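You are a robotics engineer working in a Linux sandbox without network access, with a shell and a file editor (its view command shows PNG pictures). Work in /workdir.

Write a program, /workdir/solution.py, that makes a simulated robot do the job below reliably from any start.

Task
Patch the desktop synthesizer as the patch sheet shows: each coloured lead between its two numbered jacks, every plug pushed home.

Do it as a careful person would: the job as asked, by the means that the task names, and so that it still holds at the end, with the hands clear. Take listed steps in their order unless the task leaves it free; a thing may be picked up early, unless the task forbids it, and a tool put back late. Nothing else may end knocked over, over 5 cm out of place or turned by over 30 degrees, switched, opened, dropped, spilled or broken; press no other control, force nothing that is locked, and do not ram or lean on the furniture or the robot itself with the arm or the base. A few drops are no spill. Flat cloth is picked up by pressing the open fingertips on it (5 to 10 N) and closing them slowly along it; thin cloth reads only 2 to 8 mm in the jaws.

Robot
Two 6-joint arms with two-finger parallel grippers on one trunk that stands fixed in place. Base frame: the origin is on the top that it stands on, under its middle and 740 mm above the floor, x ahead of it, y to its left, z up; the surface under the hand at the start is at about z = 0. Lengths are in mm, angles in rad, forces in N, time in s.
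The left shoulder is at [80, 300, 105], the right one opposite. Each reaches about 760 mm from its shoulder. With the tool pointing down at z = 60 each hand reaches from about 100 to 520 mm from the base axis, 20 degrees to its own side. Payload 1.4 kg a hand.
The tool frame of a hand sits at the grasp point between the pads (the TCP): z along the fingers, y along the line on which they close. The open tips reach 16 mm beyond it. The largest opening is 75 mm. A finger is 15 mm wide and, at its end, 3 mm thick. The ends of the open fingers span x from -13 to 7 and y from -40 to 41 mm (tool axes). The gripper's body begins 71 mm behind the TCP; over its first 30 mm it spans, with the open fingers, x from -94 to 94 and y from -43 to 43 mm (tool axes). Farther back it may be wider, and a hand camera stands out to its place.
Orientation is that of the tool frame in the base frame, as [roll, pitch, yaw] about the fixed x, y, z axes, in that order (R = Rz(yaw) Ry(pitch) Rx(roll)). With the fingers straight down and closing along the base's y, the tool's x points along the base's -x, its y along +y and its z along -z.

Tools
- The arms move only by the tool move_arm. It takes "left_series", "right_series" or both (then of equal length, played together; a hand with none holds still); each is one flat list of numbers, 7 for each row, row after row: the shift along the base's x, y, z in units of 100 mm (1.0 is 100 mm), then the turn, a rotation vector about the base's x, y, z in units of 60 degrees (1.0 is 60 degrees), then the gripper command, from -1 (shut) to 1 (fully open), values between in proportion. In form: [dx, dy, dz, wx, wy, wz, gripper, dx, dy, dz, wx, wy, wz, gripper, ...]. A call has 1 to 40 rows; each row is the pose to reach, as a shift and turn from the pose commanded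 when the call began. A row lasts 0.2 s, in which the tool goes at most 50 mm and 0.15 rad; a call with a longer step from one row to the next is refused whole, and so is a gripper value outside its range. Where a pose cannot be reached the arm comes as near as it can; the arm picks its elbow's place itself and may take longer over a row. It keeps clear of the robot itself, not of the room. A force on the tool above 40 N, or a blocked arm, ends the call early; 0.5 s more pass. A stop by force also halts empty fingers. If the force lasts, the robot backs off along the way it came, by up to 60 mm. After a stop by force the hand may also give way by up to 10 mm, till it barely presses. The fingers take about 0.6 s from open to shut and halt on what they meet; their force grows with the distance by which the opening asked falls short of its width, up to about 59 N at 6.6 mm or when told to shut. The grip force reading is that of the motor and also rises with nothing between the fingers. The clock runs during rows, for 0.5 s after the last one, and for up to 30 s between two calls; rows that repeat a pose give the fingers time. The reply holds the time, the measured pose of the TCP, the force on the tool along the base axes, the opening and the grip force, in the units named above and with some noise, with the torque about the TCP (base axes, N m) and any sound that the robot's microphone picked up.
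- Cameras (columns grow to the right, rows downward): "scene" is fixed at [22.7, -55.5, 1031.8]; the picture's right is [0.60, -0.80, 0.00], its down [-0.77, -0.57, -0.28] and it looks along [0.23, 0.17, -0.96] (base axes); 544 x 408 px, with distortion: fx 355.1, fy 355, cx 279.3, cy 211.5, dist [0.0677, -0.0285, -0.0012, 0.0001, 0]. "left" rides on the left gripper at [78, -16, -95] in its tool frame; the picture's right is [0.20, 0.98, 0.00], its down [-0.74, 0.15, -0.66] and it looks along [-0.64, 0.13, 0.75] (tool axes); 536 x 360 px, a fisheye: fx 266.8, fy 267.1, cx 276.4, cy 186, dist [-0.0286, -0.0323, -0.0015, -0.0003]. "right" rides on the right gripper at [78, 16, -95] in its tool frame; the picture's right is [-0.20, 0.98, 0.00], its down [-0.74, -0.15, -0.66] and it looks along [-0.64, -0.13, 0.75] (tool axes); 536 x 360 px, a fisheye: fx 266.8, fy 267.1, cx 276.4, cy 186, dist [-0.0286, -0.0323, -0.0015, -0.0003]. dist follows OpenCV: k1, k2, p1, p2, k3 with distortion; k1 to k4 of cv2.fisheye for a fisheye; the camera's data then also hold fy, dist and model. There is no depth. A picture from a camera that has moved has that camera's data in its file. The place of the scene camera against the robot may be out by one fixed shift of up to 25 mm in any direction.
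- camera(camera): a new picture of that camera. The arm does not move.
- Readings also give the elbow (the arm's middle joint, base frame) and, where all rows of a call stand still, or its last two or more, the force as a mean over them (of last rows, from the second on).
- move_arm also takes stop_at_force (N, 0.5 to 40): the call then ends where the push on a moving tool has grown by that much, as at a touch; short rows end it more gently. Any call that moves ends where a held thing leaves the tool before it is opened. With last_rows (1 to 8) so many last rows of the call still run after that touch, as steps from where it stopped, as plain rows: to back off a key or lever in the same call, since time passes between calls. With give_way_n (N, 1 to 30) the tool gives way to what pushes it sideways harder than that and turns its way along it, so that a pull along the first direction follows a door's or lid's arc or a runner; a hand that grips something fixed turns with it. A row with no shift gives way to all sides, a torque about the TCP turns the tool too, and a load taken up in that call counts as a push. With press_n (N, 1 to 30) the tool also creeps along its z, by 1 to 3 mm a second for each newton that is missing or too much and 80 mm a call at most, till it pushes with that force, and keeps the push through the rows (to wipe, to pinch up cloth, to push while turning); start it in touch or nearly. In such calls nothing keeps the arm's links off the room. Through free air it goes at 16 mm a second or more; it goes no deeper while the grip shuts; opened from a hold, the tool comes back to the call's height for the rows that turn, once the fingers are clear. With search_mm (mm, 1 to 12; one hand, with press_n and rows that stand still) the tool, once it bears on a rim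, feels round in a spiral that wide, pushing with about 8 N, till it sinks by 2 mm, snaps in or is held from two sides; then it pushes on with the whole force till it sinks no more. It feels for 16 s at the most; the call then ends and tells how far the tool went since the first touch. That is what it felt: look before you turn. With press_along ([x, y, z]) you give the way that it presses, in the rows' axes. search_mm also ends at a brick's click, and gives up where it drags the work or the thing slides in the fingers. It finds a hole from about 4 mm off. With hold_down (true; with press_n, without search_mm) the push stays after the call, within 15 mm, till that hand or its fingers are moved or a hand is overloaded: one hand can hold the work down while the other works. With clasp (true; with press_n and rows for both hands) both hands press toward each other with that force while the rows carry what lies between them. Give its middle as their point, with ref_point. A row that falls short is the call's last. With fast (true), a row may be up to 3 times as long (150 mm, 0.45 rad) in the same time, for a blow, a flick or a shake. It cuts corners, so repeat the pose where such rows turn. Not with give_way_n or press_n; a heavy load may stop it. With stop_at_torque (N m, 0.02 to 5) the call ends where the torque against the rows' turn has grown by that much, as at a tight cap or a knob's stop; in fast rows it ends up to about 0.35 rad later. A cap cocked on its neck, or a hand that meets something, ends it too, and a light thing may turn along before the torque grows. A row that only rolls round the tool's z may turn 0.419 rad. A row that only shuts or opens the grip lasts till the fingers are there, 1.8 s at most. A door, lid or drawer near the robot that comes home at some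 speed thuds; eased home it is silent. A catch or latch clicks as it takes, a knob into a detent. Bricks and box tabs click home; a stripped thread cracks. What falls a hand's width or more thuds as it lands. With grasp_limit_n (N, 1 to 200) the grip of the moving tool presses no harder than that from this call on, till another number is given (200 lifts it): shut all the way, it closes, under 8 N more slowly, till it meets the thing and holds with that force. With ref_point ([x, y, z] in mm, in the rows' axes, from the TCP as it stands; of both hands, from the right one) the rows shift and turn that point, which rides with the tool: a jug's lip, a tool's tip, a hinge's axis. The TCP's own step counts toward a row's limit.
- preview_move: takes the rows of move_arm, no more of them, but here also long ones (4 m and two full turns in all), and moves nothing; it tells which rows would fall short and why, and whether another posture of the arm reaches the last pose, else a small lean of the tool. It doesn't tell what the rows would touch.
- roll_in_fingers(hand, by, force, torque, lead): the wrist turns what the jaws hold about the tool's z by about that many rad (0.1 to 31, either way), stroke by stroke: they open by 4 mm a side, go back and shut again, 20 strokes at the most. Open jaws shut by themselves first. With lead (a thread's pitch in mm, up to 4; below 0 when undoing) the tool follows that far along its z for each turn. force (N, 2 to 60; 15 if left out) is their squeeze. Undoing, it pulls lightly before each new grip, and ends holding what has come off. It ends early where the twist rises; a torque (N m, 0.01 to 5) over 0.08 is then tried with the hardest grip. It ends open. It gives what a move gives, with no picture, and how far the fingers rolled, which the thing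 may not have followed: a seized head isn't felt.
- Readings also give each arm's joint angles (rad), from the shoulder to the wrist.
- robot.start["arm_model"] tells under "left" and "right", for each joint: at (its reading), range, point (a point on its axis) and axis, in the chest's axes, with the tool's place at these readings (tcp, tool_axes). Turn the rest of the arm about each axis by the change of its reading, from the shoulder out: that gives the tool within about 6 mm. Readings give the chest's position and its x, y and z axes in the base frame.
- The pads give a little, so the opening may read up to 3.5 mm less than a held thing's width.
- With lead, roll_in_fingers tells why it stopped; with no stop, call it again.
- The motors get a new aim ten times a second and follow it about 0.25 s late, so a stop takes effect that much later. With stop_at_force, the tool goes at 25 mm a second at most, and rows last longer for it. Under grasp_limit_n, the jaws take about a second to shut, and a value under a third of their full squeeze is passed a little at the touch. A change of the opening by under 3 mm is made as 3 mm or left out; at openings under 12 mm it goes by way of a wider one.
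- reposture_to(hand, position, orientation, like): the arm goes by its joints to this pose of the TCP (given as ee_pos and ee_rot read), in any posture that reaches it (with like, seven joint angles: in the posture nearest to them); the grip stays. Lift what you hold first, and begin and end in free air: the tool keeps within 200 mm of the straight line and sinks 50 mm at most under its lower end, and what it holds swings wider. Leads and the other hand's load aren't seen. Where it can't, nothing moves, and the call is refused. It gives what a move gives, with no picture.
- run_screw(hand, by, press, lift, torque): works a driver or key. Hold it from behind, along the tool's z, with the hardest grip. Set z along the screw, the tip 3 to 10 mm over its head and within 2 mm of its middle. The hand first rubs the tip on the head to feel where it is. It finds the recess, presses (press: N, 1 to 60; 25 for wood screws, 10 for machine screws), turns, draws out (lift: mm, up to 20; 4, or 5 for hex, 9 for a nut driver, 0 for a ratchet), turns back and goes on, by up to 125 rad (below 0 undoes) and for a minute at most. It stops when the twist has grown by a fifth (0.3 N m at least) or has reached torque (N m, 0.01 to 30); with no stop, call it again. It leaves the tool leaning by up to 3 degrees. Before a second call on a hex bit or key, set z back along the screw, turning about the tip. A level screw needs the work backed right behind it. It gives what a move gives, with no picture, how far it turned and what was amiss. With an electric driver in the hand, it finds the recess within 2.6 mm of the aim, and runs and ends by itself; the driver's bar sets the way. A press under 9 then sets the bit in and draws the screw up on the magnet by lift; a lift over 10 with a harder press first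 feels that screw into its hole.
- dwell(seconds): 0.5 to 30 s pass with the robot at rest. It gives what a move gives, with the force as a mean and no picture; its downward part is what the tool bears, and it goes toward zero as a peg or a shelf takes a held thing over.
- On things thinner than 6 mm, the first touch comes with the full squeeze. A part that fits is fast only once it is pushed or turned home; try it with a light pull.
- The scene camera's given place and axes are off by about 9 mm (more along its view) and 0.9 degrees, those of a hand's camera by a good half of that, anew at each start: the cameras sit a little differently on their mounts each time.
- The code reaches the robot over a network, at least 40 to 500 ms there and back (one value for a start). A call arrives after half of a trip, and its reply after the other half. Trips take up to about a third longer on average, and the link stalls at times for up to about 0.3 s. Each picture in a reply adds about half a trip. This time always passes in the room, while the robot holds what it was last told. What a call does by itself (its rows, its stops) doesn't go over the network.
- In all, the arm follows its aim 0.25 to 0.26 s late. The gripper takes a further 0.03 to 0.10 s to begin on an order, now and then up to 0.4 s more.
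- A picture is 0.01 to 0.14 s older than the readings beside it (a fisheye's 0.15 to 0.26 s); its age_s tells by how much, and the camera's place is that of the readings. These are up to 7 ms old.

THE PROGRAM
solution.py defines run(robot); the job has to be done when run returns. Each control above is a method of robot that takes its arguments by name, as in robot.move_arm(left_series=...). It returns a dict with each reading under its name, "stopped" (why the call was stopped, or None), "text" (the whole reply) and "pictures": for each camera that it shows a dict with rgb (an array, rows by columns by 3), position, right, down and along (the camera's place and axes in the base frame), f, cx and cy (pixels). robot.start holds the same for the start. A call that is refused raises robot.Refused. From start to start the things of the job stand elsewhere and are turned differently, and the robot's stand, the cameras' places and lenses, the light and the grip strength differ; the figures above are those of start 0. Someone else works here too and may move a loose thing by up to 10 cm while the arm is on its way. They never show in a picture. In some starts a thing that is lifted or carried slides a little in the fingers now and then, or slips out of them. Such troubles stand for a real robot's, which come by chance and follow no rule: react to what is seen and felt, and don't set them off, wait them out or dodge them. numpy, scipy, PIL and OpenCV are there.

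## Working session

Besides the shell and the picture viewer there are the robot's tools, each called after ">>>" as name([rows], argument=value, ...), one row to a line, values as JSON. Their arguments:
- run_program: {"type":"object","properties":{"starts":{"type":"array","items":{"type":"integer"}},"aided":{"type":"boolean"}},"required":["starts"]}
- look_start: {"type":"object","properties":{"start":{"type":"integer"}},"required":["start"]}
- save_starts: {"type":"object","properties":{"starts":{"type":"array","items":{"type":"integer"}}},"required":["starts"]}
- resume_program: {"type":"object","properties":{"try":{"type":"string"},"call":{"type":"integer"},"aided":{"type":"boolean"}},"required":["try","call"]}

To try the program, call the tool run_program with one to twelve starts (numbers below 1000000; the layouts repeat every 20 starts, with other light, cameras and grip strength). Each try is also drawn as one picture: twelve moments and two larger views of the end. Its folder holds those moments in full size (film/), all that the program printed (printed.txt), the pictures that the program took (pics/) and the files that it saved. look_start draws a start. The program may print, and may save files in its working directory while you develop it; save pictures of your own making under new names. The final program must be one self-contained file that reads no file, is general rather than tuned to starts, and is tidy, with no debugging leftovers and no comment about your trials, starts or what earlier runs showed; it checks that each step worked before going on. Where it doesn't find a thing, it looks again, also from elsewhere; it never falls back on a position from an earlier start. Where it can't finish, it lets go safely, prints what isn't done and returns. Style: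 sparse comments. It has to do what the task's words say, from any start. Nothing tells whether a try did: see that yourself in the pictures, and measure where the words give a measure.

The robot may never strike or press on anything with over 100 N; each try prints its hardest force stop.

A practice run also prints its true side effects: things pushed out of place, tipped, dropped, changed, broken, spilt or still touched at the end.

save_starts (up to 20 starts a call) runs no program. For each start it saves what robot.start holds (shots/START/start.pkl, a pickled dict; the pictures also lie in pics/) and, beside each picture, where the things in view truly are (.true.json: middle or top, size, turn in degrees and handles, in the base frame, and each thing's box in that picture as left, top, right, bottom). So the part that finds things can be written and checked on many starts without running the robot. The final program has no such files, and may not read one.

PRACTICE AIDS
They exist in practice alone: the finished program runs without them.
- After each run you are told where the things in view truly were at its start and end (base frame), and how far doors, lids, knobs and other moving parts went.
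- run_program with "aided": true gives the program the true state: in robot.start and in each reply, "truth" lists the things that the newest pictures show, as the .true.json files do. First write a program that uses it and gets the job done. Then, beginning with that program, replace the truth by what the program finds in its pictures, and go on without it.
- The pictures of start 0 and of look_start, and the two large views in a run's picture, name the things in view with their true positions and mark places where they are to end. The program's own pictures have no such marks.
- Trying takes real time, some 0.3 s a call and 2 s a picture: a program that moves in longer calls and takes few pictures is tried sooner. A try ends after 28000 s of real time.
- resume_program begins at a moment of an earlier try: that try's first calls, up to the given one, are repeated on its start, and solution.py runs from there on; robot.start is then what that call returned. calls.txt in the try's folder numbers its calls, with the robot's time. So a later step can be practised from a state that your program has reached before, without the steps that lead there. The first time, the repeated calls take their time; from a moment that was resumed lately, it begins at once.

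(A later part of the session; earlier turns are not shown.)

>>> run_program(starts=[41,42,43,44,45,46,47,48,49,50,51,52], aided=true)

```text
start 41: the program ran to its end; ended at 1064 s after 691 calls; force stops 0; side effects: none; picture: runs/021_start41/film.png
truly, at the start (base frame, mm): red patch lead middle [374.0, 415.0, 11.0]; red patch plug middle [210.0, 425.0, 15.0], turned 90.0 degrees; red patch plug middle [285.0, 399.0, 15.0], turned 90.0 degrees; yellow patch lead middle [374.0, 357.0, 11.0]; yellow patch plug middle [210.0, 367.0, 15.0], turned 90.0 degrees; yellow patch plug middle [285.0, 341.0, 15.0], turned 90.0 degrees; green patch lead middle [374.0, 299.0, 11.0]; green patch plug middle [210.0, 309.0, 15.0], turned 90.0 degrees; green patch plug middle [285.0, 283.0, 15.0], turned 90.0 degrees; blue patch lead middle [374.0, 241.0, 11.0]; blue patch plug middle [210.0, 251.0, 15.0], turned 90.0 degrees; blue patch plug middle [285.0, 225.0, 15.0], turned 90.0 degrees; orange patch lead middle [374.0, -245.0, 11.0]; orange patch plug middle [210.0, -235.0, 15.0], turned 90.0 degrees; orange patch plug middle [285.0, -261.0, 15.0], turned 90.0 degrees; purple patch lead middle [374.0, -315.0, 11.0]
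truly, at the end (base frame, mm): red patch lead middle [334.0, 167.0, 131.0]; red patch plug middle [297.0, 107.0, 56.0], turned 60.0 degrees; red patch plug middle [297.0, 149.0, 56.0], turned 112.0 degrees; yellow patch lead middle [277.0, 152.0, 146.0]; yellow patch plug middle [243.0, 65.0, 56.0], turned 95.0 degrees; yellow patch plug middle [243.0, 149.0, 56.0], turned 113.0 degrees; green patch lead middle [305.0, 90.0, 130.0]; green patch plug middle [297.0, -19.0, 56.0], turned 115.0 degrees; green patch plug middle [243.0, 107.0, 56.0], turned 114.0 degrees; blue patch lead middle [290.0, -28.0, 142.0]; blue patch plug middle [243.0, 23.0, 56.0], turned 111.0 degrees; blue patch plug middle [243.0, -19.0, 56.0], turned -85.0 degrees; orange patch lead middle [272.0, -35.0, 102.0]; orange patch plug middle [297.0, -103.0, 56.0], turned 85.0 degrees; orange patch plug middle [243.0, -61.0, 61.0], turned 146.0 degrees; purple patch lead middle [255.0, 25.0, 105.0]
[776] SETBACK blue 12 the pin did not find the jack's mouth

start 42: the program ran to its end; ended at 694 s after 440 calls; force stops 1, the hardest at 40 N; side effects: none; picture: runs/021_start42/film.png
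truly, at the start (base frame, mm): red patch lead middle [367.0, 516.0, 11.0]; red patch plug middle [203.0, 524.0, 15.0], turned 91.0 degrees; red patch plug middle [278.0, 499.0, 15.0], turned 91.0 degrees; yellow patch lead middle [368.0, 458.0, 11.0]; yellow patch plug middle [204.0, 466.0, 15.0], turned 91.0 degrees; yellow patch plug middle [279.0, 441.0, 15.0], turned 91.0 degrees; green patch lead middle [369.0, 400.0, 11.0]; green patch plug middle [204.0, 408.0, 15.0], turned 91.0 degrees; green patch plug middle [280.0, 383.0, 15.0], turned 91.0 degrees; blue patch lead middle [369.0, 343.0, 11.0]; blue patch plug middle [205.0, 350.0, 15.0], turned 91.0 degrees; blue patch plug middle [281.0, 325.0, 15.0], turned 91.0 degrees; orange patch lead middle [374.0, -145.0, 11.0]; orange patch plug middle [210.0, -135.0, 15.0], turned 90.0 degrees; orange patch plug middle [285.0, -161.0, 15.0], turned 90.0 degrees; purple patch lead middle [374.0, -215.0, 11.0]
truly, at the end (base frame, mm): red patch lead middle [344.0, 273.0, 132.0]; red patch plug middle [297.0, 207.0, 56.0], turned 62.0 degrees; red patch plug middle [297.0, 249.0, 56.0], turned 95.0 degrees; yellow patch lead middle [367.0, 459.0, 11.0]; yellow patch plug middle [202.0, 467.0, 15.0], turned 89.0 degrees; yellow patch plug middle [279.0, 441.0, 15.0], turned 91.0 degrees; green patch lead middle [306.0, 195.0, 126.0]; green patch plug middle [297.0, 81.0, 56.0], turned 117.0 degrees; green patch plug middle [243.0, 207.0, 56.0], turned 96.0 degrees; blue patch lead middle [369.0, 343.0, 11.0]; blue patch plug middle [205.0, 349.0, 15.0], turned 91.0 degrees; blue patch plug middle [281.0, 325.0, 15.0], turned 91.0 degrees; orange patch lead middle [261.0, 59.0, 140.0]; orange patch plug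 middle [297.0, -3.0, 56.0], turned 67.0 degrees; orange patch plug middle [243.0, 39.0, 56.0], turned 154.0 degrees; purple patch lead middle [249.0, 122.0, 137.0]
[421] SETBACK green 5 the plug was drawn out
[637] SETBACK purple 3 the jack is out of reach
[647] SETBACK purple 3 the jack is out of reach
[658] SETBACK purple 3 the jack is out of reach
[669] SETBACK purple 3 the jack is out of reach
[678] SETBACK purple 3 the jack is out of reach
Not done: cap
Not done: the purple lead is not home in jack 3
Not done: the white lead is not home in jack 8
Not done: the white lead is not home in jack 16
Not done: the yellow lead is not home in jack 9
Not done: the yellow lead is not home in jack 11
Not done: the blue lead is not home in jack 12
Not done: the blue lead is not home in jack 13

start 43: the program ran to its end; ended at 913 s after 469 calls; force stops 1, the hardest at 40 N; side effects: leads right on the floor; syn white a on the floor; syn case was pushed out of place; picture: runs/021_start43/film.png
truly, at the start (base frame, mm): red patch lead middle [374.0, 365.0, 11.0]; red patch plug middle [210.0, 375.0, 15.0], turned 90.0 degrees; red patch plug middle [285.0, 349.0, 15.0], turned 90.0 degrees; yellow patch lead middle [374.0, 307.0, 11.0]; yellow patch plug middle [210.0, 317.0, 15.0], turned 90.0 degrees; yellow patch plug middle [285.0, 291.0, 15.0], turned 90.0 degrees; green patch lead middle [374.0, 249.0, 11.0]; green patch plug middle [210.0, 259.0, 15.0], turned 90.0 degrees; green patch plug middle [285.0, 233.0, 15.0], turned 90.0 degrees; blue patch lead middle [374.0, 191.0, 11.0]; blue patch plug middle [210.0, 201.0, 15.0], turned 90.0 degrees; blue patch plug middle [285.0, 175.0, 15.0], turned 90.0 degrees; orange patch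 lead middle [374.0, -295.0, 11.0]; orange patch plug middle [210.0, -285.0, 15.0], turned 90.0 degrees; orange patch plug middle [285.0, -311.0, 15.0], turned 90.0 degrees; purple patch lead middle [374.0, -365.0, 11.0]
truly, at the end (base frame, mm): red patch lead middle [186.0, -79.0, 130.0]; red patch plug middle [176.0, -162.0, 56.0], turned 85.0 degrees; red patch plug middle [159.0, -123.0, 56.0], turned 121.0 degrees; yellow patch lead middle [375.0, 306.0, 11.0]; yellow patch plug middle [213.0, 319.0, 15.0], turned 86.0 degrees; yellow patch plug middle [285.0, 291.0, 15.0], turned 90.0 degrees; green patch lead middle [191.0, -171.0, 124.0]; green patch plug middle [229.0, -276.0, 56.0], turned 116.0 degrees; green patch plug middle [128.0, -184.0, 56.0], turned 119.0 degrees; blue patch lead middle [374.0, 191.0, 11.0]; blue patch plug middle [210.0, 201.0, 15.0], turned 90.0 degrees; blue patch plug middle [285.0, 175.0, 15.0], turned 90.0 degrees; orange patch lead middle [226.0, -343.0, 147.0]; orange patch plug middle [264.0, -353.0, 56.0], turned 109.0 degrees; orange patch plug middle [197.0, -337.0, 56.0], turned -178.0 degrees; purple patch lead middle [188.0, -288.0, 156.0]
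[756] SETBACK white 8 its plug lies out of reach
[776] SETBACK white 8 its plug is not where it seemed
[800] SETBACK white 8 its plug lies out of reach
[863] SETBACK white 8 its plug was not found
[878] SETBACK white 16 its plug lies out of reach
[906] SETBACK white 16 its plug is not where it seemed
Not done: cap
Not done: the white lead is not home in jack 8
Not done: the white lead is not home in jack 16
Not done: the yellow lead is not home in jack 9
Not done: the yellow lead is not home in jack 11
Not done: the blue lead is not home in jack 12
Not done: the blue lead is not home in jack 13

start 44: the program ran to its end; ended at 735 s after 422 calls; force stops 1, the hardest at 40 N; side effects: none; picture: runs/021_start44/film.png
truly, at the start (base frame, mm): red patch lead middle [424.0, 515.0, 11.0]; red patch plug middle [260.0, 525.0, 15.0], turned 90.0 degrees; red patch plug middle [335.0, 499.0, 15.0], turned 90.0 degrees; yellow patch lead middle [424.0, 457.0, 11.0]; yellow patch plug middle [260.0, 467.0, 15.0], turned 90.0 degrees; yellow patch plug middle [335.0, 441.0, 15.0], turned 90.0 degrees; green patch lead middle [424.0, 399.0, 11.0]; green patch plug middle [260.0, 409.0, 15.0], turned 90.0 degrees; green patch plug middle [335.0, 383.0, 15.0], turned 90.0 degrees; blue patch lead middle [424.0, 341.0, 11.0]; blue patch plug middle [260.0, 351.0, 15.0], turned 90.0 degrees; blue patch plug middle [335.0, 325.0, 15.0], turned 90.0 degrees; orange patch lead middle [424.0, -145.0, 11.0]; orange patch plug middle [260.0, -135.0, 15.0], turned 90.0 degrees; orange patch plug middle [335.0, -161.0, 15.0], turned 90.0 degrees; purple patch lead middle [424.0, -215.0, 11.0]
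truly, at the end (base frame, mm): red patch lead middle [394.0, 273.0, 135.0]; red patch plug middle [347.0, 209.0, 56.0], turned 59.0 degrees; red patch plug middle [348.0, 251.0, 56.0], turned 109.0 degrees; yellow patch lead middle [423.0, 457.0, 11.0]; yellow patch plug middle [259.0, 467.0, 15.0], turned 88.0 degrees; yellow patch plug middle [335.0, 441.0, 15.0], turned 90.0 degrees; green patch lead middle [356.0, 195.0, 127.0]; green patch plug middle [346.0, 83.0, 56.0], turned 116.0 degrees; green patch plug middle [293.0, 210.0, 56.0], turned 101.0 degrees; blue patch lead middle [424.0, 341.0, 11.0]; blue patch plug middle [260.0, 350.0, 15.0], turned 90.0 degrees; blue patch plug middle [335.0, 325.0, 15.0], turned 90.0 degrees; orange patch lead middle [284.0, -47.0, 109.0]; orange patch plug middle [346.0, -1.0, 56.0], turned 63.0 degrees; orange patch plug middle [292.0, 41.0, 56.0], turned 153.0 degrees; purple patch lead middle [252.0, -74.0, 78.0]
[606] SETBACK purple 3 out of reach
[656] SETBACK purple 3 the grasp missed
[668] SETBACK purple 3 its plug lies out of reach
[678] SETBACK purple 3 its plug lies out of reach
[704] SETBACK purple 3 the grasp missed
[727] SETBACK purple 3 the grasp missed
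Not done: cap
Not done: the purple lead is not home in jack 3
Not done: the white lead is not home in jack 8
Not done: the white lead is not home in jack 16
Not done: the yellow lead is not home in jack 9
Not done: the yellow lead is not home in jack 11
Not done: the blue lead is not home in jack 12
Not done: the blue lead is not home in jack 13

start 45: the program ran to its end; ended at 1105 s after 751 calls; force stops 0; side effects: none; picture: runs/021_start45/film.png
truly, at the start (base frame, mm): red patch lead middle [424.0, 415.0, 11.0]; red patch plug middle [260.0, 425.0, 15.0], turned 90.0 degrees; red patch plug middle [335.0, 399.0, 15.0], turned 90.0 degrees; yellow patch lead middle [424.0, 357.0, 11.0]; yellow patch plug middle [260.0, 367.0, 15.0], turned 90.0 degrees; yellow patch plug middle [335.0, 341.0, 15.0], turned 90.0 degrees; green patch lead middle [424.0, 299.0, 11.0]; green patch plug middle [260.0, 309.0, 15.0], turned 90.0 degrees; green patch plug middle [335.0, 283.0, 15.0], turned 90.0 degrees; blue patch lead middle [424.0, 241.0, 11.0]; blue patch plug middle [260.0, 251.0, 15.0], turned 90.0 degrees; blue patch plug middle [335.0, 225.0, 15.0], turned 90.0 degrees; orange patch lead middle [424.0, -245.0, 11.0]; orange patch plug middle [260.0, -235.0, 15.0], turned 90.0 degrees; orange patch plug middle [335.0, -261.0, 15.0], turned 90.0 degrees; purple patch lead middle [424.0, -315.0, 11.0]
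truly, at the end (base frame, mm): red patch lead middle [395.0, 161.0, 137.0]; red patch plug middle [347.0, 107.0, 56.0], turned 62.0 degrees; red patch plug middle [347.0, 149.0, 56.0], turned 94.0 degrees; yellow patch lead middle [327.0, 154.0, 144.0]; yellow patch plug middle [293.0, 65.0, 56.0], turned 59.0 degrees; yellow patch plug middle [293.0, 149.0, 56.0], turned 95.0 degrees; green patch lead middle [357.0, 90.0, 122.0]; green patch plug middle [347.0, -19.0, 56.0], turned 109.0 degrees; green patch plug middle [293.0, 107.0, 56.0], turned 97.0 degrees; blue patch lead middle [342.0, -27.0, 101.0]; blue patch plug middle [293.0, 23.0, 56.0], turned 98.0 degrees; blue patch plug middle [293.0, -19.0, 56.0], turned -104.0 degrees; orange patch lead middle [289.0, -60.0, 88.0]; orange patch plug middle [347.0, -103.0, 56.0], turned 86.0 degrees; orange patch plug middle [293.0, -61.0, 56.0], turned 155.0 degrees; purple patch lead middle [310.0, 14.0, 105.0]
[715] SETBACK blue 12 the plug was drawn out
[722] SETBACK blue 12 the plug sits too crosswise in the fingers
[840] SETBACK blue 13 the plug was drawn out
[968] SETBACK yellow 11 the plug could not be brought to the jack
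[1006] SETBACK yellow 11 the plug could not be brought to the jack

start 46: the program ran to its end; ended at 1138 s after 747 calls; force stops 1, the hardest at 40 N; side effects: none; picture: runs/021_start46/film.png
truly, at the start (base frame, mm): red patch lead middle [374.0, 365.0, 11.0]; red patch plug middle [210.0, 375.0, 15.0], turned 90.0 degrees; red patch plug middle [285.0, 349.0, 15.0], turned 90.0 degrees; yellow patch lead middle [374.0, 307.0, 11.0]; yellow patch plug middle [210.0, 317.0, 15.0], turned 90.0 degrees; yellow patch plug middle [285.0, 291.0, 15.0], turned 90.0 degrees; green patch lead middle [374.0, 249.0, 11.0]; green patch plug middle [210.0, 259.0, 15.0], turned 90.0 degrees; green patch plug middle [285.0, 233.0, 15.0], turned 90.0 degrees; blue patch lead middle [374.0, 191.0, 11.0]; blue patch plug middle [210.0, 201.0, 15.0], turned 90.0 degrees; blue patch plug middle [285.0, 175.0, 15.0], turned 90.0 degrees; orange patch lead middle [374.0, -295.0, 11.0]; orange patch plug middle [210.0, -285.0, 15.0], turned 90.0 degrees; orange patch plug middle [285.0, -311.0, 15.0], turned 90.0 degrees; purple patch lead middle [374.0, -365.0, 11.0]
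truly, at the end (base frame, mm): red patch lead middle [351.0, 107.0, 96.0]; red patch plug middle [297.0, 57.0, 56.0], turned 45.0 degrees; red patch plug middle [297.0, 99.0, 56.0], turned 111.0 degrees; yellow patch lead middle [374.0, 308.0, 11.0]; yellow patch plug middle [210.0, 318.0, 15.0], turned 89.0 degrees; yellow patch plug middle [285.0, 291.0, 15.0], turned 91.0 degrees; green patch lead middle [308.0, 39.0, 118.0]; green patch plug middle [297.0, -69.0, 56.0], turned 96.0 degrees; green patch plug middle [243.0, 57.0, 56.0], turned 114.0 degrees; blue patch lead middle [323.0, 117.0, 79.0]; blue patch plug middle [189.0, 212.0, 16.0], turned 97.0 degrees; blue patch plug middle [294.0, -4.0, 77.0], turned -11.0 degrees; orange patch lead middle [270.0, -88.0, 106.0]; orange patch plug middle [297.0, -153.0, 56.0], turned 84.0 degrees; orange patch plug middle [243.0, -111.0, 56.0], turned 135.0 degrees; purple patch lead middle [280.0, -36.0, 92.0]
[738] SETBACK blue 12 the plug was drawn out
[820] SETBACK blue 12 the plug was drawn out
[925] SETBACK blue 12 the plug was drawn out
[1008] SETBACK blue 12 the plug was drawn out
[1008] SETBACK blue 12 the plug could not be brought to the jack
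[1125] SETBACK blue 12 the pin did not find the jack's mouth
Not done: cap
Not done: the yellow lead is not home in jack 9
Not done: the yellow lead is not home in jack 11
Not done: the blue lead is not home in jack 12
Not done: the blue lead is not home in jack 13

start 47: the program ran to its end; ended at 1038 s after 734 calls; force stops 0; side effects: syn yellow a is still touched; syn yellow lead is still touched; picture: runs/021_start47/film.png
truly, at the start (base frame, mm): red patch lead middle [424.0, 465.0, 11.0]; red patch plug middle [260.0, 475.0, 15.0], turned 90.0 degrees; red patch plug middle [335.0, 449.0, 15.0], turned 90.0 degrees; yellow patch lead middle [424.0, 407.0, 11.0]; yellow patch plug middle [260.0, 417.0, 15.0], turned 90.0 degrees; yellow patch plug middle [335.0, 391.0, 15.0], turned 90.0 degrees; green patch lead middle [424.0, 349.0, 11.0]; green patch plug middle [260.0, 359.0, 15.0], turned 90.0 degrees; green patch plug middle [335.0, 333.0, 15.0], turned 90.0 degrees; blue patch lead middle [424.0, 291.0, 11.0]; blue patch plug middle [260.0, 301.0, 15.0], turned 90.0 degrees; blue patch plug middle [335.0, 275.0, 15.0], turned 90.0 degrees; orange patch lead middle [424.0, -195.0, 11.0]; orange patch plug middle [260.0, -185.0, 15.0], turned 90.0 degrees; orange patch plug middle [335.0, -211.0, 15.0], turned 90.0 degrees; purple patch lead middle [424.0, -265.0, 11.0]
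truly, at the end (base frame, mm): red patch lead middle [382.0, 203.0, 138.0]; red patch plug middle [347.0, 157.0, 56.0], turned 62.0 degrees; red patch plug middle [347.0, 199.0, 56.0], turned 113.0 degrees; yellow patch lead middle [333.0, 204.0, 156.0]; yellow patch plug middle [291.0, 115.0, 112.0], turned 114.0 degrees; yellow patch plug middle [293.0, 199.0, 56.0], turned 114.0 degrees; green patch lead middle [379.0, 81.0, 96.0]; green patch plug middle [293.0, 157.0, 56.0], turned 115.0 degrees; green patch plug middle [347.0, 31.0, 56.0], turned -137.0 degrees; blue patch lead middle [332.0, 83.0, 97.0]; blue patch plug middle [293.0, 73.0, 57.0], turned 60.0 degrees; blue patch plug middle [228.0, 60.0, 39.0], turned 81.0 degrees; orange patch lead middle [312.0, 21.0, 92.0]; orange patch plug middle [347.0, -53.0, 56.0], turned 84.0 degrees; orange patch plug middle [293.0, -11.0, 56.0], turned 154.0 degrees; purple patch lead middle [309.0, 57.0, 91.0]
[798] SETBACK blue 13 its plug is not where it seemed
[819] SETBACK blue 13 its plug is not where it seemed
[851] SETBACK blue 13 its plug is not where it seemed
[887] SETBACK blue 13 its plug is not where it seemed
[920] SETBACK blue 13 its plug was not found
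[1038] SETBACK yellow 11 the plug was drawn out
Not done: cap
Not done: the yellow lead is not home in jack 11
Not done: the blue lead is not home in jack 13

start 48: the program ran to its end; ended at 1126 s after 727 calls; force stops 1, the hardest at 40 N; side effects: none; picture: runs/021_start48/film.png
truly, at the start (base frame, mm): red patch lead middle [374.0, 415.0, 11.0]; red patch plug middle [210.0, 425.0, 15.0], turned 90.0 degrees; red patch plug middle [285.0, 399.0, 15.0], turned 90.0 degrees; yellow patch lead middle [374.0, 357.0, 11.0]; yellow patch plug middle [210.0, 367.0, 15.0], turned 90.0 degrees; yellow patch plug middle [285.0, 341.0, 15.0], turned 90.0 degrees; green patch lead middle [374.0, 299.0, 11.0]; green patch plug middle [210.0, 309.0, 15.0], turned 90.0 degrees; green patch plug middle [285.0, 283.0, 15.0], turned 90.0 degrees; blue patch lead middle [374.0, 241.0, 11.0]; blue patch plug middle [210.0, 251.0, 15.0], turned 90.0 degrees; blue patch plug middle [285.0, 225.0, 15.0], turned 90.0 degrees; orange patch lead middle [374.0, -245.0, 11.0]; orange patch plug middle [210.0, -235.0, 15.0], turned 90.0 degrees; orange patch plug middle [285.0, -261.0, 15.0], turned 90.0 degrees; purple patch lead middle [374.0, -315.0, 11.0]
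truly, at the end (base frame, mm): red patch lead middle [347.0, 143.0, 146.0]; red patch plug middle [297.0, 107.0, 56.0], turned 62.0 degrees; red patch plug middle [297.0, 149.0, 56.0], turned 111.0 degrees; yellow patch lead middle [274.0, 161.0, 143.0]; yellow patch plug middle [243.0, 65.0, 56.0], turned 114.0 degrees; yellow patch plug middle [243.0, 149.0, 56.0], turned 114.0 degrees; green patch lead middle [305.0, 93.0, 126.0]; green patch plug middle [297.0, -19.0, 56.0], turned 133.0 degrees; green patch plug middle [243.0, 107.0, 56.0], turned 96.0 degrees; blue patch lead middle [284.0, -43.0, 125.0]; blue patch plug middle [243.0, 23.0, 56.0], turned 77.0 degrees; blue patch plug middle [243.0, -19.0, 56.0], turned -156.0 degrees; orange patch lead middle [239.0, -65.0, 88.0]; orange patch plug middle [297.0, -103.0, 56.0], turned 88.0 degrees; orange patch plug middle [243.0, -61.0, 61.0], turned 148.0 degrees; purple patch lead middle [322.0, -11.0, 128.0]
[765] SETBACK blue 12 the plug was drawn out
[835] SETBACK blue 12 the plug was drawn out
[842] SETBACK blue 12 the plug sits too crosswise in the fingers

start 49: the program ran to its end; ended at 911 s after 619 calls; force stops 0; side effects: none; picture: runs/021_start49/film.png
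truly, at the start (base frame, mm): red patch lead middle [374.0, 415.0, 11.0]; red patch plug middle [210.0, 425.0, 15.0], turned 90.0 degrees; red patch plug middle [285.0, 399.0, 15.0], turned 90.0 degrees; yellow patch lead middle [374.0, 357.0, 11.0]; yellow patch plug middle [210.0, 367.0, 15.0], turned 90.0 degrees; yellow patch plug middle [285.0, 341.0, 15.0], turned 90.0 degrees; green patch lead middle [374.0, 299.0, 11.0]; green patch plug middle [210.0, 309.0, 15.0], turned 90.0 degrees; green patch plug middle [285.0, 283.0, 15.0], turned 90.0 degrees; blue patch lead middle [374.0, 241.0, 11.0]; blue patch plug middle [210.0, 251.0, 15.0], turned 90.0 degrees; blue patch plug middle [285.0, 225.0, 15.0], turned 90.0 degrees; orange patch lead middle [374.0, -245.0, 11.0]; orange patch plug middle [210.0, -235.0, 15.0], turned 90.0 degrees; orange patch plug middle [285.0, -261.0, 15.0], turned 90.0 degrees; purple patch lead middle [374.0, -315.0, 11.0]
truly, at the end (base frame, mm): red patch lead middle [333.0, 118.0, 145.0]; red patch plug middle [297.0, 107.0, 56.0], turned 60.0 degrees; red patch plug middle [297.0, 149.0, 56.0], turned 111.0 degrees; yellow patch lead middle [275.0, 160.0, 143.0]; yellow patch plug middle [243.0, 65.0, 60.0], turned 111.0 degrees; yellow patch plug middle [243.0, 149.0, 56.0], turned 100.0 degrees; green patch lead middle [310.0, 87.0, 130.0]; green patch plug middle [297.0, -19.0, 56.0], turned 107.0 degrees; green patch plug middle [243.0, 107.0, 56.0], turned 97.0 degrees; blue patch lead middle [280.0, 62.0, 128.0]; blue patch plug middle [243.0, -19.0, 56.0], turned 112.0 degrees; blue patch plug middle [243.0, 23.0, 56.0], turned 114.0 degrees; orange patch lead middle [264.0, -39.0, 96.0]; orange patch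 plug middle [297.0, -103.0, 56.0], turned 87.0 degrees; orange patch plug middle [243.0, -61.0, 56.0], turned 138.0 degrees; purple patch lead middle [267.0, 26.0, 92.0]

start 50: the program ran to its end; ended at 888 s after 637 calls; force stops 0; side effects: none; picture: runs/021_start50/film.png
truly, at the start (base frame, mm): red patch lead middle [374.0, 315.0, 11.0]; red patch plug middle [210.0, 325.0, 15.0], turned 90.0 degrees; red patch plug middle [285.0, 299.0, 15.0], turned 90.0 degrees; yellow patch lead middle [374.0, 257.0, 11.0]; yellow patch plug middle [210.0, 267.0, 15.0], turned 90.0 degrees; yellow patch plug middle [285.0, 241.0, 15.0], turned 90.0 degrees; green patch lead middle [374.0, 199.0, 11.0]; green patch plug middle [210.0, 209.0, 15.0], turned 90.0 degrees; green patch plug middle [285.0, 183.0, 15.0], turned 90.0 degrees; blue patch lead middle [374.0, 141.0, 11.0]; blue patch plug middle [210.0, 151.0, 15.0], turned 90.0 degrees; blue patch plug middle [285.0, 125.0, 15.0], turned 90.0 degrees; orange patch lead middle [374.0, -345.0, 11.0]; orange patch plug middle [210.0, -335.0, 15.0], turned 90.0 degrees; orange patch plug middle [285.0, -361.0, 15.0], turned 90.0 degrees; purple patch lead middle [374.0, -415.0, 11.0]
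truly, at the end (base frame, mm): red patch lead middle [337.0, 72.0, 118.0]; red patch plug middle [297.0, 7.0, 56.0], turned 62.0 degrees; yellow patch lead middle [283.0, 48.0, 145.0]; yellow patch plug middle [243.0, -35.0, 56.0], turned 96.0 degrees; yellow patch plug middle [243.0, 49.0, 56.0], turned 96.0 degrees; green patch lead middle [306.0, -8.0, 116.0]; green patch plug middle [297.0, -119.0, 56.0], turned 101.0 degrees; green patch plug middle [243.0, 7.0, 56.0], turned 96.0 degrees; blue patch lead middle [297.0, -71.0, 143.0]; blue patch plug middle [243.0, -119.0, 56.0], turned 119.0 degrees; blue patch plug middle [243.0, -77.0, 56.0], turned 113.0 degrees; orange patch lead middle [261.0, -141.0, 93.0]; orange patch plug middle [297.0, -203.0, 56.0], turned 69.0 degrees; orange patch plug middle [243.0, -161.0, 56.0], turned 136.0 degrees; purple patch lead middle [323.0, -111.0, 126.0]; purple patch plug middle [243.0, -203.0, 56.0], turned 86.0 degrees

start 51: the program ran to its end; ended at 932 s after 689 calls; force stops 0; side effects: none; picture: runs/021_start51/film.png
truly, at the start (base frame, mm): red patch lead middle [374.0, 365.0, 11.0]; red patch plug middle [210.0, 375.0, 15.0], turned 90.0 degrees; red patch plug middle [285.0, 349.0, 15.0], turned 90.0 degrees; yellow patch lead middle [374.0, 307.0, 11.0]; yellow patch plug middle [210.0, 317.0, 15.0], turned 90.0 degrees; yellow patch plug middle [285.0, 291.0, 15.0], turned 90.0 degrees; green patch lead middle [374.0, 249.0, 11.0]; green patch plug middle [210.0, 259.0, 15.0], turned 90.0 degrees; green patch plug middle [285.0, 233.0, 15.0], turned 90.0 degrees; blue patch lead middle [374.0, 191.0, 11.0]; blue patch plug middle [210.0, 201.0, 15.0], turned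 90.0 degrees; blue patch plug middle [285.0, 175.0, 15.0], turned 90.0 degrees; orange patch lead middle [374.0, -295.0, 11.0]; orange patch plug middle [210.0, -285.0, 15.0], turned 90.0 degrees; orange patch plug middle [285.0, -311.0, 15.0], turned 90.0 degrees; purple patch lead middle [374.0, -365.0, 11.0]
truly, at the end (base frame, mm): red patch lead middle [349.0, 106.0, 132.0]; red patch plug middle [297.0, 57.0, 56.0], turned 62.0 degrees; red patch plug middle [297.0, 99.0, 56.0], turned 97.0 degrees; yellow patch lead middle [375.0, 306.0, 11.0]; yellow patch plug middle [213.0, 317.0, 15.0], turned 87.0 degrees; yellow patch plug middle [285.0, 291.0, 15.0], turned 90.0 degrees; green patch lead middle [266.0, -17.0, 115.0]; green patch plug middle [297.0, -69.0, 56.0], turned 102.0 degrees; green patch plug middle [243.0, 57.0, 56.0], turned 98.0 degrees; blue patch lead middle [295.0, 86.0, 123.0]; blue patch plug middle [243.0, -27.0, 59.0], turned 97.0 degrees; blue patch plug middle [252.0, 171.0, 27.0], turned -175.0 degrees; orange patch lead middle [273.0, -83.0, 106.0]; orange patch plug middle [297.0, -153.0, 56.0], turned 85.0 degrees; orange patch plug middle [243.0, -111.0, 61.0], turned 146.0 degrees; purple patch lead middle [266.0, -15.0, 103.0]
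[705] SETBACK blue 12 the plug was drawn out
[734] SETBACK blue 12 the plug was drawn out
[810] SETBACK blue 12 the plug was drawn out
[810] SETBACK blue 12 the plug could not be brought to the jack
[891] SETBACK blue 13 the grasp missed
[919] SETBACK blue 13 the plug sits too crosswise in the fingers
Not done: cap
Not done: the yellow lead is not home in jack 9
Not done: the yellow lead is not home in jack 11
Not done: the blue lead is not home in jack 13

start 52: the program ran to its end; ended at 1101 s after 637 calls; force stops 0; side effects: none; picture: runs/021_start52/film.png
truly, at the start (base frame, mm): red patch lead middle [424.0, 365.0, 11.0]; red patch plug middle [260.0, 375.0, 15.0], turned 90.0 degrees; red patch plug middle [335.0, 349.0, 15.0], turned 90.0 degrees; yellow patch lead middle [424.0, 307.0, 11.0]; yellow patch plug middle [260.0, 317.0, 15.0], turned 90.0 degrees; yellow patch plug middle [335.0, 291.0, 15.0], turned 90.0 degrees; green patch lead middle [424.0, 249.0, 11.0]; green patch plug middle [260.0, 259.0, 15.0], turned 90.0 degrees; green patch plug middle [335.0, 233.0, 15.0], turned 90.0 degrees; blue patch lead middle [424.0, 191.0, 11.0]; blue patch plug middle [260.0, 201.0, 15.0], turned 90.0 degrees; blue patch plug middle [335.0, 175.0, 15.0], turned 90.0 degrees; orange patch lead middle [424.0, -295.0, 11.0]; orange patch plug middle [260.0, -285.0, 15.0], turned 90.0 degrees; orange patch plug middle [335.0, -311.0, 15.0], turned 90.0 degrees; purple patch lead middle [424.0, -365.0, 11.0]
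truly, at the end (base frame, mm): red patch lead middle [383.0, 118.0, 137.0]; red patch plug middle [347.0, 57.0, 56.0], turned 61.0 degrees; red patch plug middle [347.0, 99.0, 56.0], turned 113.0 degrees; yellow patch lead middle [339.0, 172.0, 99.0]; yellow patch plug middle [250.0, 308.0, 16.0], turned 35.0 degrees; yellow patch plug middle [293.0, 99.0, 56.0], turned 95.0 degrees; green patch lead middle [348.0, 44.0, 100.0]; green patch plug middle [347.0, -69.0, 56.0], turned -179.0 degrees; green patch plug middle [293.0, 57.0, 56.0], turned 103.0 degrees; blue patch lead middle [341.0, -36.0, 155.0]; blue patch plug middle [293.0, -69.0, 56.0], turned 134.0 degrees; blue patch plug middle [293.0, -27.0, 56.0], turned 114.0 degrees; orange patch lead middle [343.0, -112.0, 131.0]; orange patch plug middle [347.0, -153.0, 56.0], turned 87.0 degrees; orange patch plug middle [293.0, -111.0, 57.0], turned 154.0 degrees; purple patch lead middle [360.0, -60.0, 147.0]
[363] SETBACK orange 14 the plug was drawn out
Not done: cap
Not done: the yellow lead is not home in jack 11
```

```bash
cd /workdir && grep -c TRACE runs/021*/log.txt; grep variant runs/021*/log.txt; cat s3.py; python s3.py '021*' bad
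```

```text
runs/021_start41/log.txt:0
runs/021_start42/log.txt:0
runs/021_start43/log.txt:0
runs/021_start44/log.txt:0
runs/021_start45/log.txt:0
runs/021_start46/log.txt:0
runs/021_start47/log.txt:0
runs/021_start48/log.txt:0
runs/021_start49/log.txt:0
runs/021_start50/log.txt:0
runs/021_start51/log.txt:0
runs/021_start52/log.txt:0
runs/021_start41/log.txt:[0.0] variant 0
runs/021_start42/log.txt:[0.0] variant 1
runs/021_start43/log.txt:[0.0] variant 1
runs/021_start44/log.txt:[0.0] variant 1
runs/021_start45/log.txt:[0.0] variant 0
runs/021_start46/log.txt:[0.0] variant 1
runs/021_start47/log.txt:[0.0] variant 0
runs/021_start48/log.txt:[0.0] variant 0
runs/021_start49/log.txt:[0.0] variant 0
runs/021_start50/log.txt:[0.0] variant 1
runs/021_start51/log.txt:[0.0] variant 0
runs/021_start52/log.txt:[0.0] variant 0
# one line per attempt
import re,glob,sys
nums=lambda s:[float(x) for x in s.split()]
sel=sys.argv[2:]
for rd in sorted(glob.glob(f'/workdir/runs/{sys.argv[1]}'),key=lambda r:int(r.split('start')[1])):
    cur='';pic=0;g='';t0=0
    for l in open(rd+'/log.txt'):
        if m:=re.search(r'pic (\d+)',l): pic=int(m[1])
        if 'TRACE' in l: print(rd,'TRACE')
        if m:=re.search(r'PICK \S+ \d+ \[(.*?)\] (\S+) (\S+)',l): cur='#%d P(%.0f,%.0f,%.0f|%s,%s)'%(pic,*nums(m[1]),m[2],m[3])
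        if m:=re.search(r'grasp \[(.*)\]',l): g=' g%.0f/%.0f/%.0f'%tuple(nums(m[1]))
        if m:=re.search(r'shut \[(.*?)\] (\S+)',l): cur+=g+' d%.0f w%.1f'%(nums(m[1])[2],float(m[2]))
        if m:=re.search(r'stance \[(.*)\]',l): cur=re.sub(r' y-?\d+/\d+/\d+','',cur)+' y%.0f/%.0f/%.0f'%tuple(nums(m[1]))
        if m:=re.search(r'moved\? (\S+)',l): cur+=' M'
        if m:=re.search(r'held slant (\S+).*trust (\S+)',l):
            if float(m[2])<0.8: cur+=f' s{float(m[1]):.0f}@{m[2][1:]}'
        if m:=re.search(r'touched slant (\S+) reach (\S+)',l): cur+=f' T{float(m[1]):.0f},{float(m[2]):.0f}'
        if m:=re.search(r'landed \S+ \d+ \[(.*?)\].*\] (\S+)',l): cur+=' L(%.0f,%.0f,%.0f)%.1f'%(*nums(m[1]),float(m[2]))
        if m:=re.search(r'arc \[(.*?)\] proud (\S+) lead (\S+)',l): cur+=' a(%.0f,%.0f,%.0f|%s)'%(*nums(m[1]),m[2][:4])
        if m:=re.search(r'push (\d+) \[(.*?)\]',l): p=f' F{m[1]}z{nums(m[2])[2]:.0f}'; cur=re.sub(r' F\d+z-?\d+$','',cur)+p
        if 'stopped' in l and ' mv ' in l: cur+=' STOP('+('left' if 'left the' in l else 'force' if 'force on' in l else 'block')+')'
        if ' IN ' in l or 'SETBACK' in l:
            w=l.split(); ok=' IN ' in l and w[-1]=='True'; clean=ok and cur.count('L(')==1 and cur.count('a(')<=3 and 'STOP' not in cur
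            if not sel or w[3] in sel or ('bad' in sel and not clean) or ('fail' in sel and not ok): print(rd.split('start')[1],w[2][:3],w[3],cur,'' if ok else '!! '+' '.join(w[4:])[4:26])
            cur=''
41 blu 12 #123 P(25,225,-36|0,-1) g65/16/1 d4 w12.6 M T53,13 y16/29/29 M L(16,2,14)20.0 T61,7 L(-12,3,-12)17.1 T95,20 M L(-10,-0,-15)16.6 T90,20 M L(-10,3,-18)18.1 T44,-10 M L(-12,1,-21)22.9 T96,8 !! pin did not find the j
42 ora 14 #46 P(17,-264,-30|38,-5) g66/0/0 d-6 w12.8 T71,19 y-16/43/33 L(-0,0,-2)0.5 a(-2,0,37|22.0) F23z26 STOP(force) 
42 gre 5 #67 P(-69,288,-36|-50,0) g73/4/0 d2 w12.8 T68,20 y8/40/33 L(1,1,-2)0.6 a(2,-0,42|25.5) a(-2,0,38|None) !! plug was drawn out
42 pur 3 #96 P(-7,-319,-9|93,34) g65/0/0 d-4 w12.6 T64,25 y8/42/33 L(2,-0,-2)0.4 a(8,-0,48|28.0) a(-4,1,42|19.5) F23z35 STOP(block) a(-1,-1,41|21.0) F23z28 STOP(block) a(-2,-2,40|21.0) F23z28 STOP(block) !! e
42 pur 3  !! jack is out of reach
42 pur 3  !! jack is out of reach
42 pur 3  !! jack is out of reach
42 pur 3  !! jack is out of reach
42 pur 3  !! jack is out of reach
43 gre 5 #68 P(-64,294,-36|-45,0) STOP(force) g69/8/0 d4 w12.8 T66,20 y8/38/33 L(2,0,-2)0.9 a(2,0,41|25.0) a(-1,0,38|21.5) F28z11 
43 whi 8 #107 P(-42,-313,-32|104,9) !! plug lies out of reach
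43 whi 8 #109 P(-6,-110,32|37,37) !! plug is not where it s
43 whi 8 #116 P(-40,-310,-33|102,6) !! plug lies out of reach
43 whi 8  !! plug was not found
43 whi 16 #131 P(80,-100,7|-158,-1) !! plug lies out of reach
43 whi 16 #135 P(85,-22,6|101,-3) !! plug is not where it s
44 pur 3 #88 P(9,-328,-30|69,6) g65/0/0 d-1 w12.7 T64,22 y16/42/33 L(1,1,-2)0.6 a(11,-0,44|29.0) a(-1,0,40|21.0) !! of reach
44 pur 3 #100 P(-30,-195,-29|170,-4) STOP(force) g73/36/17 d19 w0.0 !! grasp missed
44 pur 3 #103 P(-26,-202,-28|-174,12) !! plug lies out of reach
44 pur 3 #105 P(-27,-202,-26|-175,14) !! plug lies out of reach
44 pur 3 #107 P(-23,-201,-28|15,-14) g81/-36/13 d-0 w0.0 !! grasp missed
44 pur 3 #111 P(-12,-202,-32|20,-2) g85/-36/9 d-1 w0.0 !! grasp missed
45 blu 12 #122 P(23,225,-34|0,0) g73/12/0 d1 w12.7 s73@.79 M T58,15 y16/30/29 M s59@.14 L(1,1,-1)1.3 a(-9,8,30|16.0) F28z3 a(-6,9,12|None) !! plug was drawn out
45 blu 12  y16/23/23 T87,5 !! plug sits too crosswis
45 blu 13 #145 P(25,196,-32|-32,9) g62/36/15 d11 w12.5 T61,28 y16/33/29 M L(2,-1,-2)1.4 a(-4,0,46|None) !! plug was drawn out
45 blu 13  T17,31 y16/9/9 M L(3,-3,18)11.9 T0,32 M L(-1,-1,-2)1.0 a(-3,1,50|20.0) F18z27 
45 yel 11 #173 P(-68,351,-32|-54,7) g58/0/0 d-4 w12.7 y16/30/29 M !! plug could not be brou
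45 yel 11 #179 P(-51,332,-30|-49,11) g61/0/0 d-2 w12.7 y16/32/29 M !! plug could not be brou
46 gre 10 #57 P(23,283,-33|0,3) g69/0/0 d1 w12.6 T69,20 y16/41/33 L(2,1,-1)1.1 a(-4,0,39|20.0) F18z24 STOP(force) 
46 blu 12 #119 P(25,224,-34|0,0) g69/12/1 d3 w12.6 M T54,17 y16/33/33 L(-0,2,-2)1.4 a(-9,7,32|None) !! plug was drawn out
46 blu 12  T81,10 y16/44/33 L(2,-2,11)12.1 T44,10 M L(-1,1,5)5.6 T37,9 L(-1,-1,3)3.7 L(-1,2,-2)1.8 a(-12,3,24|7.50) F28z3 a(-7,4,6|None) !! plug was drawn out
46 blu 12  s24@.77 T76,2 y16/44/33 L(-1,-1,-4)3.2 T100,13 M s100@.57 L(1,0,2)3.5 M L(-2,-1,-8)6.3 T100,15 M L(3,-1,0)2.9 s86@.77 L(-0,1,0)1.7 a(-7,6,27|16.5) F28z8 a(-5,10,17|None) !! plug was drawn out
46 blu 12  T76,-2 y16/44/33 L(-2,3,-12)10.8 T122,29 M s122@.00 L(2,-3,9)11.1 T97,0 M L(-17,-8,-28)32.2 T105,7 M s104@.41 L(4,4,-2)2.0 a(-5,10,23|None) !! plug was drawn out
46 blu 12  !! plug could not be brou
46 blu 12 #166 P(-66,240,-30|-37,5) g74/12/1 d-4 w12.2 T75,31 y16/44/33 M L(17,0,23)28.1 T-11,62 M L(10,-73,12)74.1 T129,70 M L(3,-13,14)17.7 T107,41 L(-2,-10,5)8.2 T106,36 s106@.76 L(-3,-6,2)3.5 T107,37 !! pin did not find the j
47 whi 8 #103 P(-50,-380,-34|0,4) g65/0/0 d2 w12.5 T66,20 y-16/38/29 L(2,-3,-2)1.9 L(-1,2,2)2.4 L(0,1,2)2.3 L(2,-3,-3)1.6 a(-0,-0,39|21.5) F18z16 
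47 blu 12 #130 P(24,225,-35|-2,0) g69/12/1 d4 w12.8 M T36,14 y16/28/28 L(-0,-0,-0)0.6 a(-7,3,28|6.50) F28z3 a(-5,-0,8|7.00) F28z3 a(-4,-4,7|8.00) F28z2 !! e
47 blu 12  y8/23/23 !! e
47 blu 13 #156 P(-72,-7,-31|11,16) !! plug is not where it s
47 blu 13 #162 P(-82,-10,-40|12,-9) !! plug is not where it s
47 blu 13 #170 P(-66,18,-31|25,21) !! plug is not where it s
47 blu 13 #179 P(57,22,18|-155,19) !! plug is not where it s
47 blu 13  !! plug was not found
47 yel 11 #205 P(-63,352,-34|-55,5) g65/0/0 d1 w12.8 T62,19 y16/34/29 L(0,1,-1)0.6 a(2,0,40|29.0) a(-7,0,38|27.5) a(-6,0,37|None) !! plug was drawn out
48 pur 3 #93 P(-1,-323,-16|86,29) g65/0/0 d0 w12.4 T65,21 y-8/37/29 L(2,-0,-2)1.1 a(1,1,40|22.5) F18z27 STOP(force) 
48 blu 12 #123 P(22,225,-33|1,0) g69/12/1 d1 w12.8 T69,20 y16/41/29 M L(3,1,8)9.2 T53,13 L(-2,-0,-0)0.8 a(-10,1,36|11.5) F28z3 a(3,1,9|None) !! plug was drawn out
48 blu 12  T81,8 y16/44/29 L(-2,5,-11)10.1 T114,29 L(4,-4,6)9.3 T107,20 L(-1,0,-0)1.0 a(-8,4,36|19.5) F28z4 a(7,4,12|None) !! plug was drawn out
48 blu 12  y16/24/24 s33@.79 T96,5 !! plug sits too crosswis
49 red 1 #17 P(25,400,-34|-1,-1) g65/0/0 d2 w12.5 T65,18 y16/37/29 L(1,2,-1)2.1 L(0,-2,2)3.0 L(2,2,-2)1.1 a(-6,0,37|20.5) F18z9 
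51 blu 12 #123 P(25,224,-37|0,3) g69/12/1 d1 w12.7 T69,22 y16/41/29 M L(1,1,7)7.4 T26,13 s26@.78 L(-14,-13,-9)15.3 T80,-5 M L(7,8,-7)5.1 T60,12 L(0,2,-6)4.3 T84,22 L(1,0,-2)0.3 a(-2,-0,39|None) !! plug was drawn out
51 blu 12  T31,13 y16/23/23 M s30@.65 L(1,-1,-1)1.7 a(-4,0,34|28.0) a(-5,0,33|25.5) a(-6,0,30|None) !! plug was drawn out
51 blu 12  T41,7 y16/29/29 M s40@.24 L(2,-3,2)4.7 M s40@.24 L(-0,1,2)2.9 M s40@.20 L(-0,1,2)2.8 M s41@.20 L(0,2,1)3.0 M s41@.28 L(0,-1,1)2.1 a(-8,0,28|30.5) a(-6,-3,20|None) !! plug was drawn out
51 blu 12  !! plug could not be brou
51 blu 13 #172 P(30,226,-35|-44,4) g61/0/0 d-5 w0.0 !! grasp missed
51 blu 13 #176 P(46,215,-36|-30,2) g85/36/4 d3 w12.4 y8/44/29 T84,21 !! plug sits too crosswis
52 ora 14 #47 P(22,-260,-37|36,0) g77/-8/1 d2 w12.9 T83,22 y-16/44/29 L(2,-1,-1)1.2 a(-5,-1,44|25.0) a(-4,-1,42|26.0) a(-5,-1,42|26.0) a(-9,-0,41|25.0) a(-5,-0,36|28.5) a(-5,-0,35|28.5) a(-4,-0,33|29.0) !! plug was drawn out
52 ora 14  M T49,4 y-16/29/29 s49@.79 L(0,-1,-3)1.2 a(-1,-1,21|19.5) F28z2 a(1,-1,6|5.00) F28z2 a(1,-1,6|5.00) F28z3 !! e
52 ora 14  y-8/23/23 a(1,0,26|4.50) F7z20 
52 gre 5 #84 P(-66,287,-31|-44,3) g65/0/0 d-2 w12.6 T66,21 y16/38/29 L(2,0,-1)1.1 a(6,-0,42|28.0) a(-3,1,39|22.0) F28z26 a(-4,1,38|22.0) F28z26 a(-2,-0,35|20.5) F18z12 
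```

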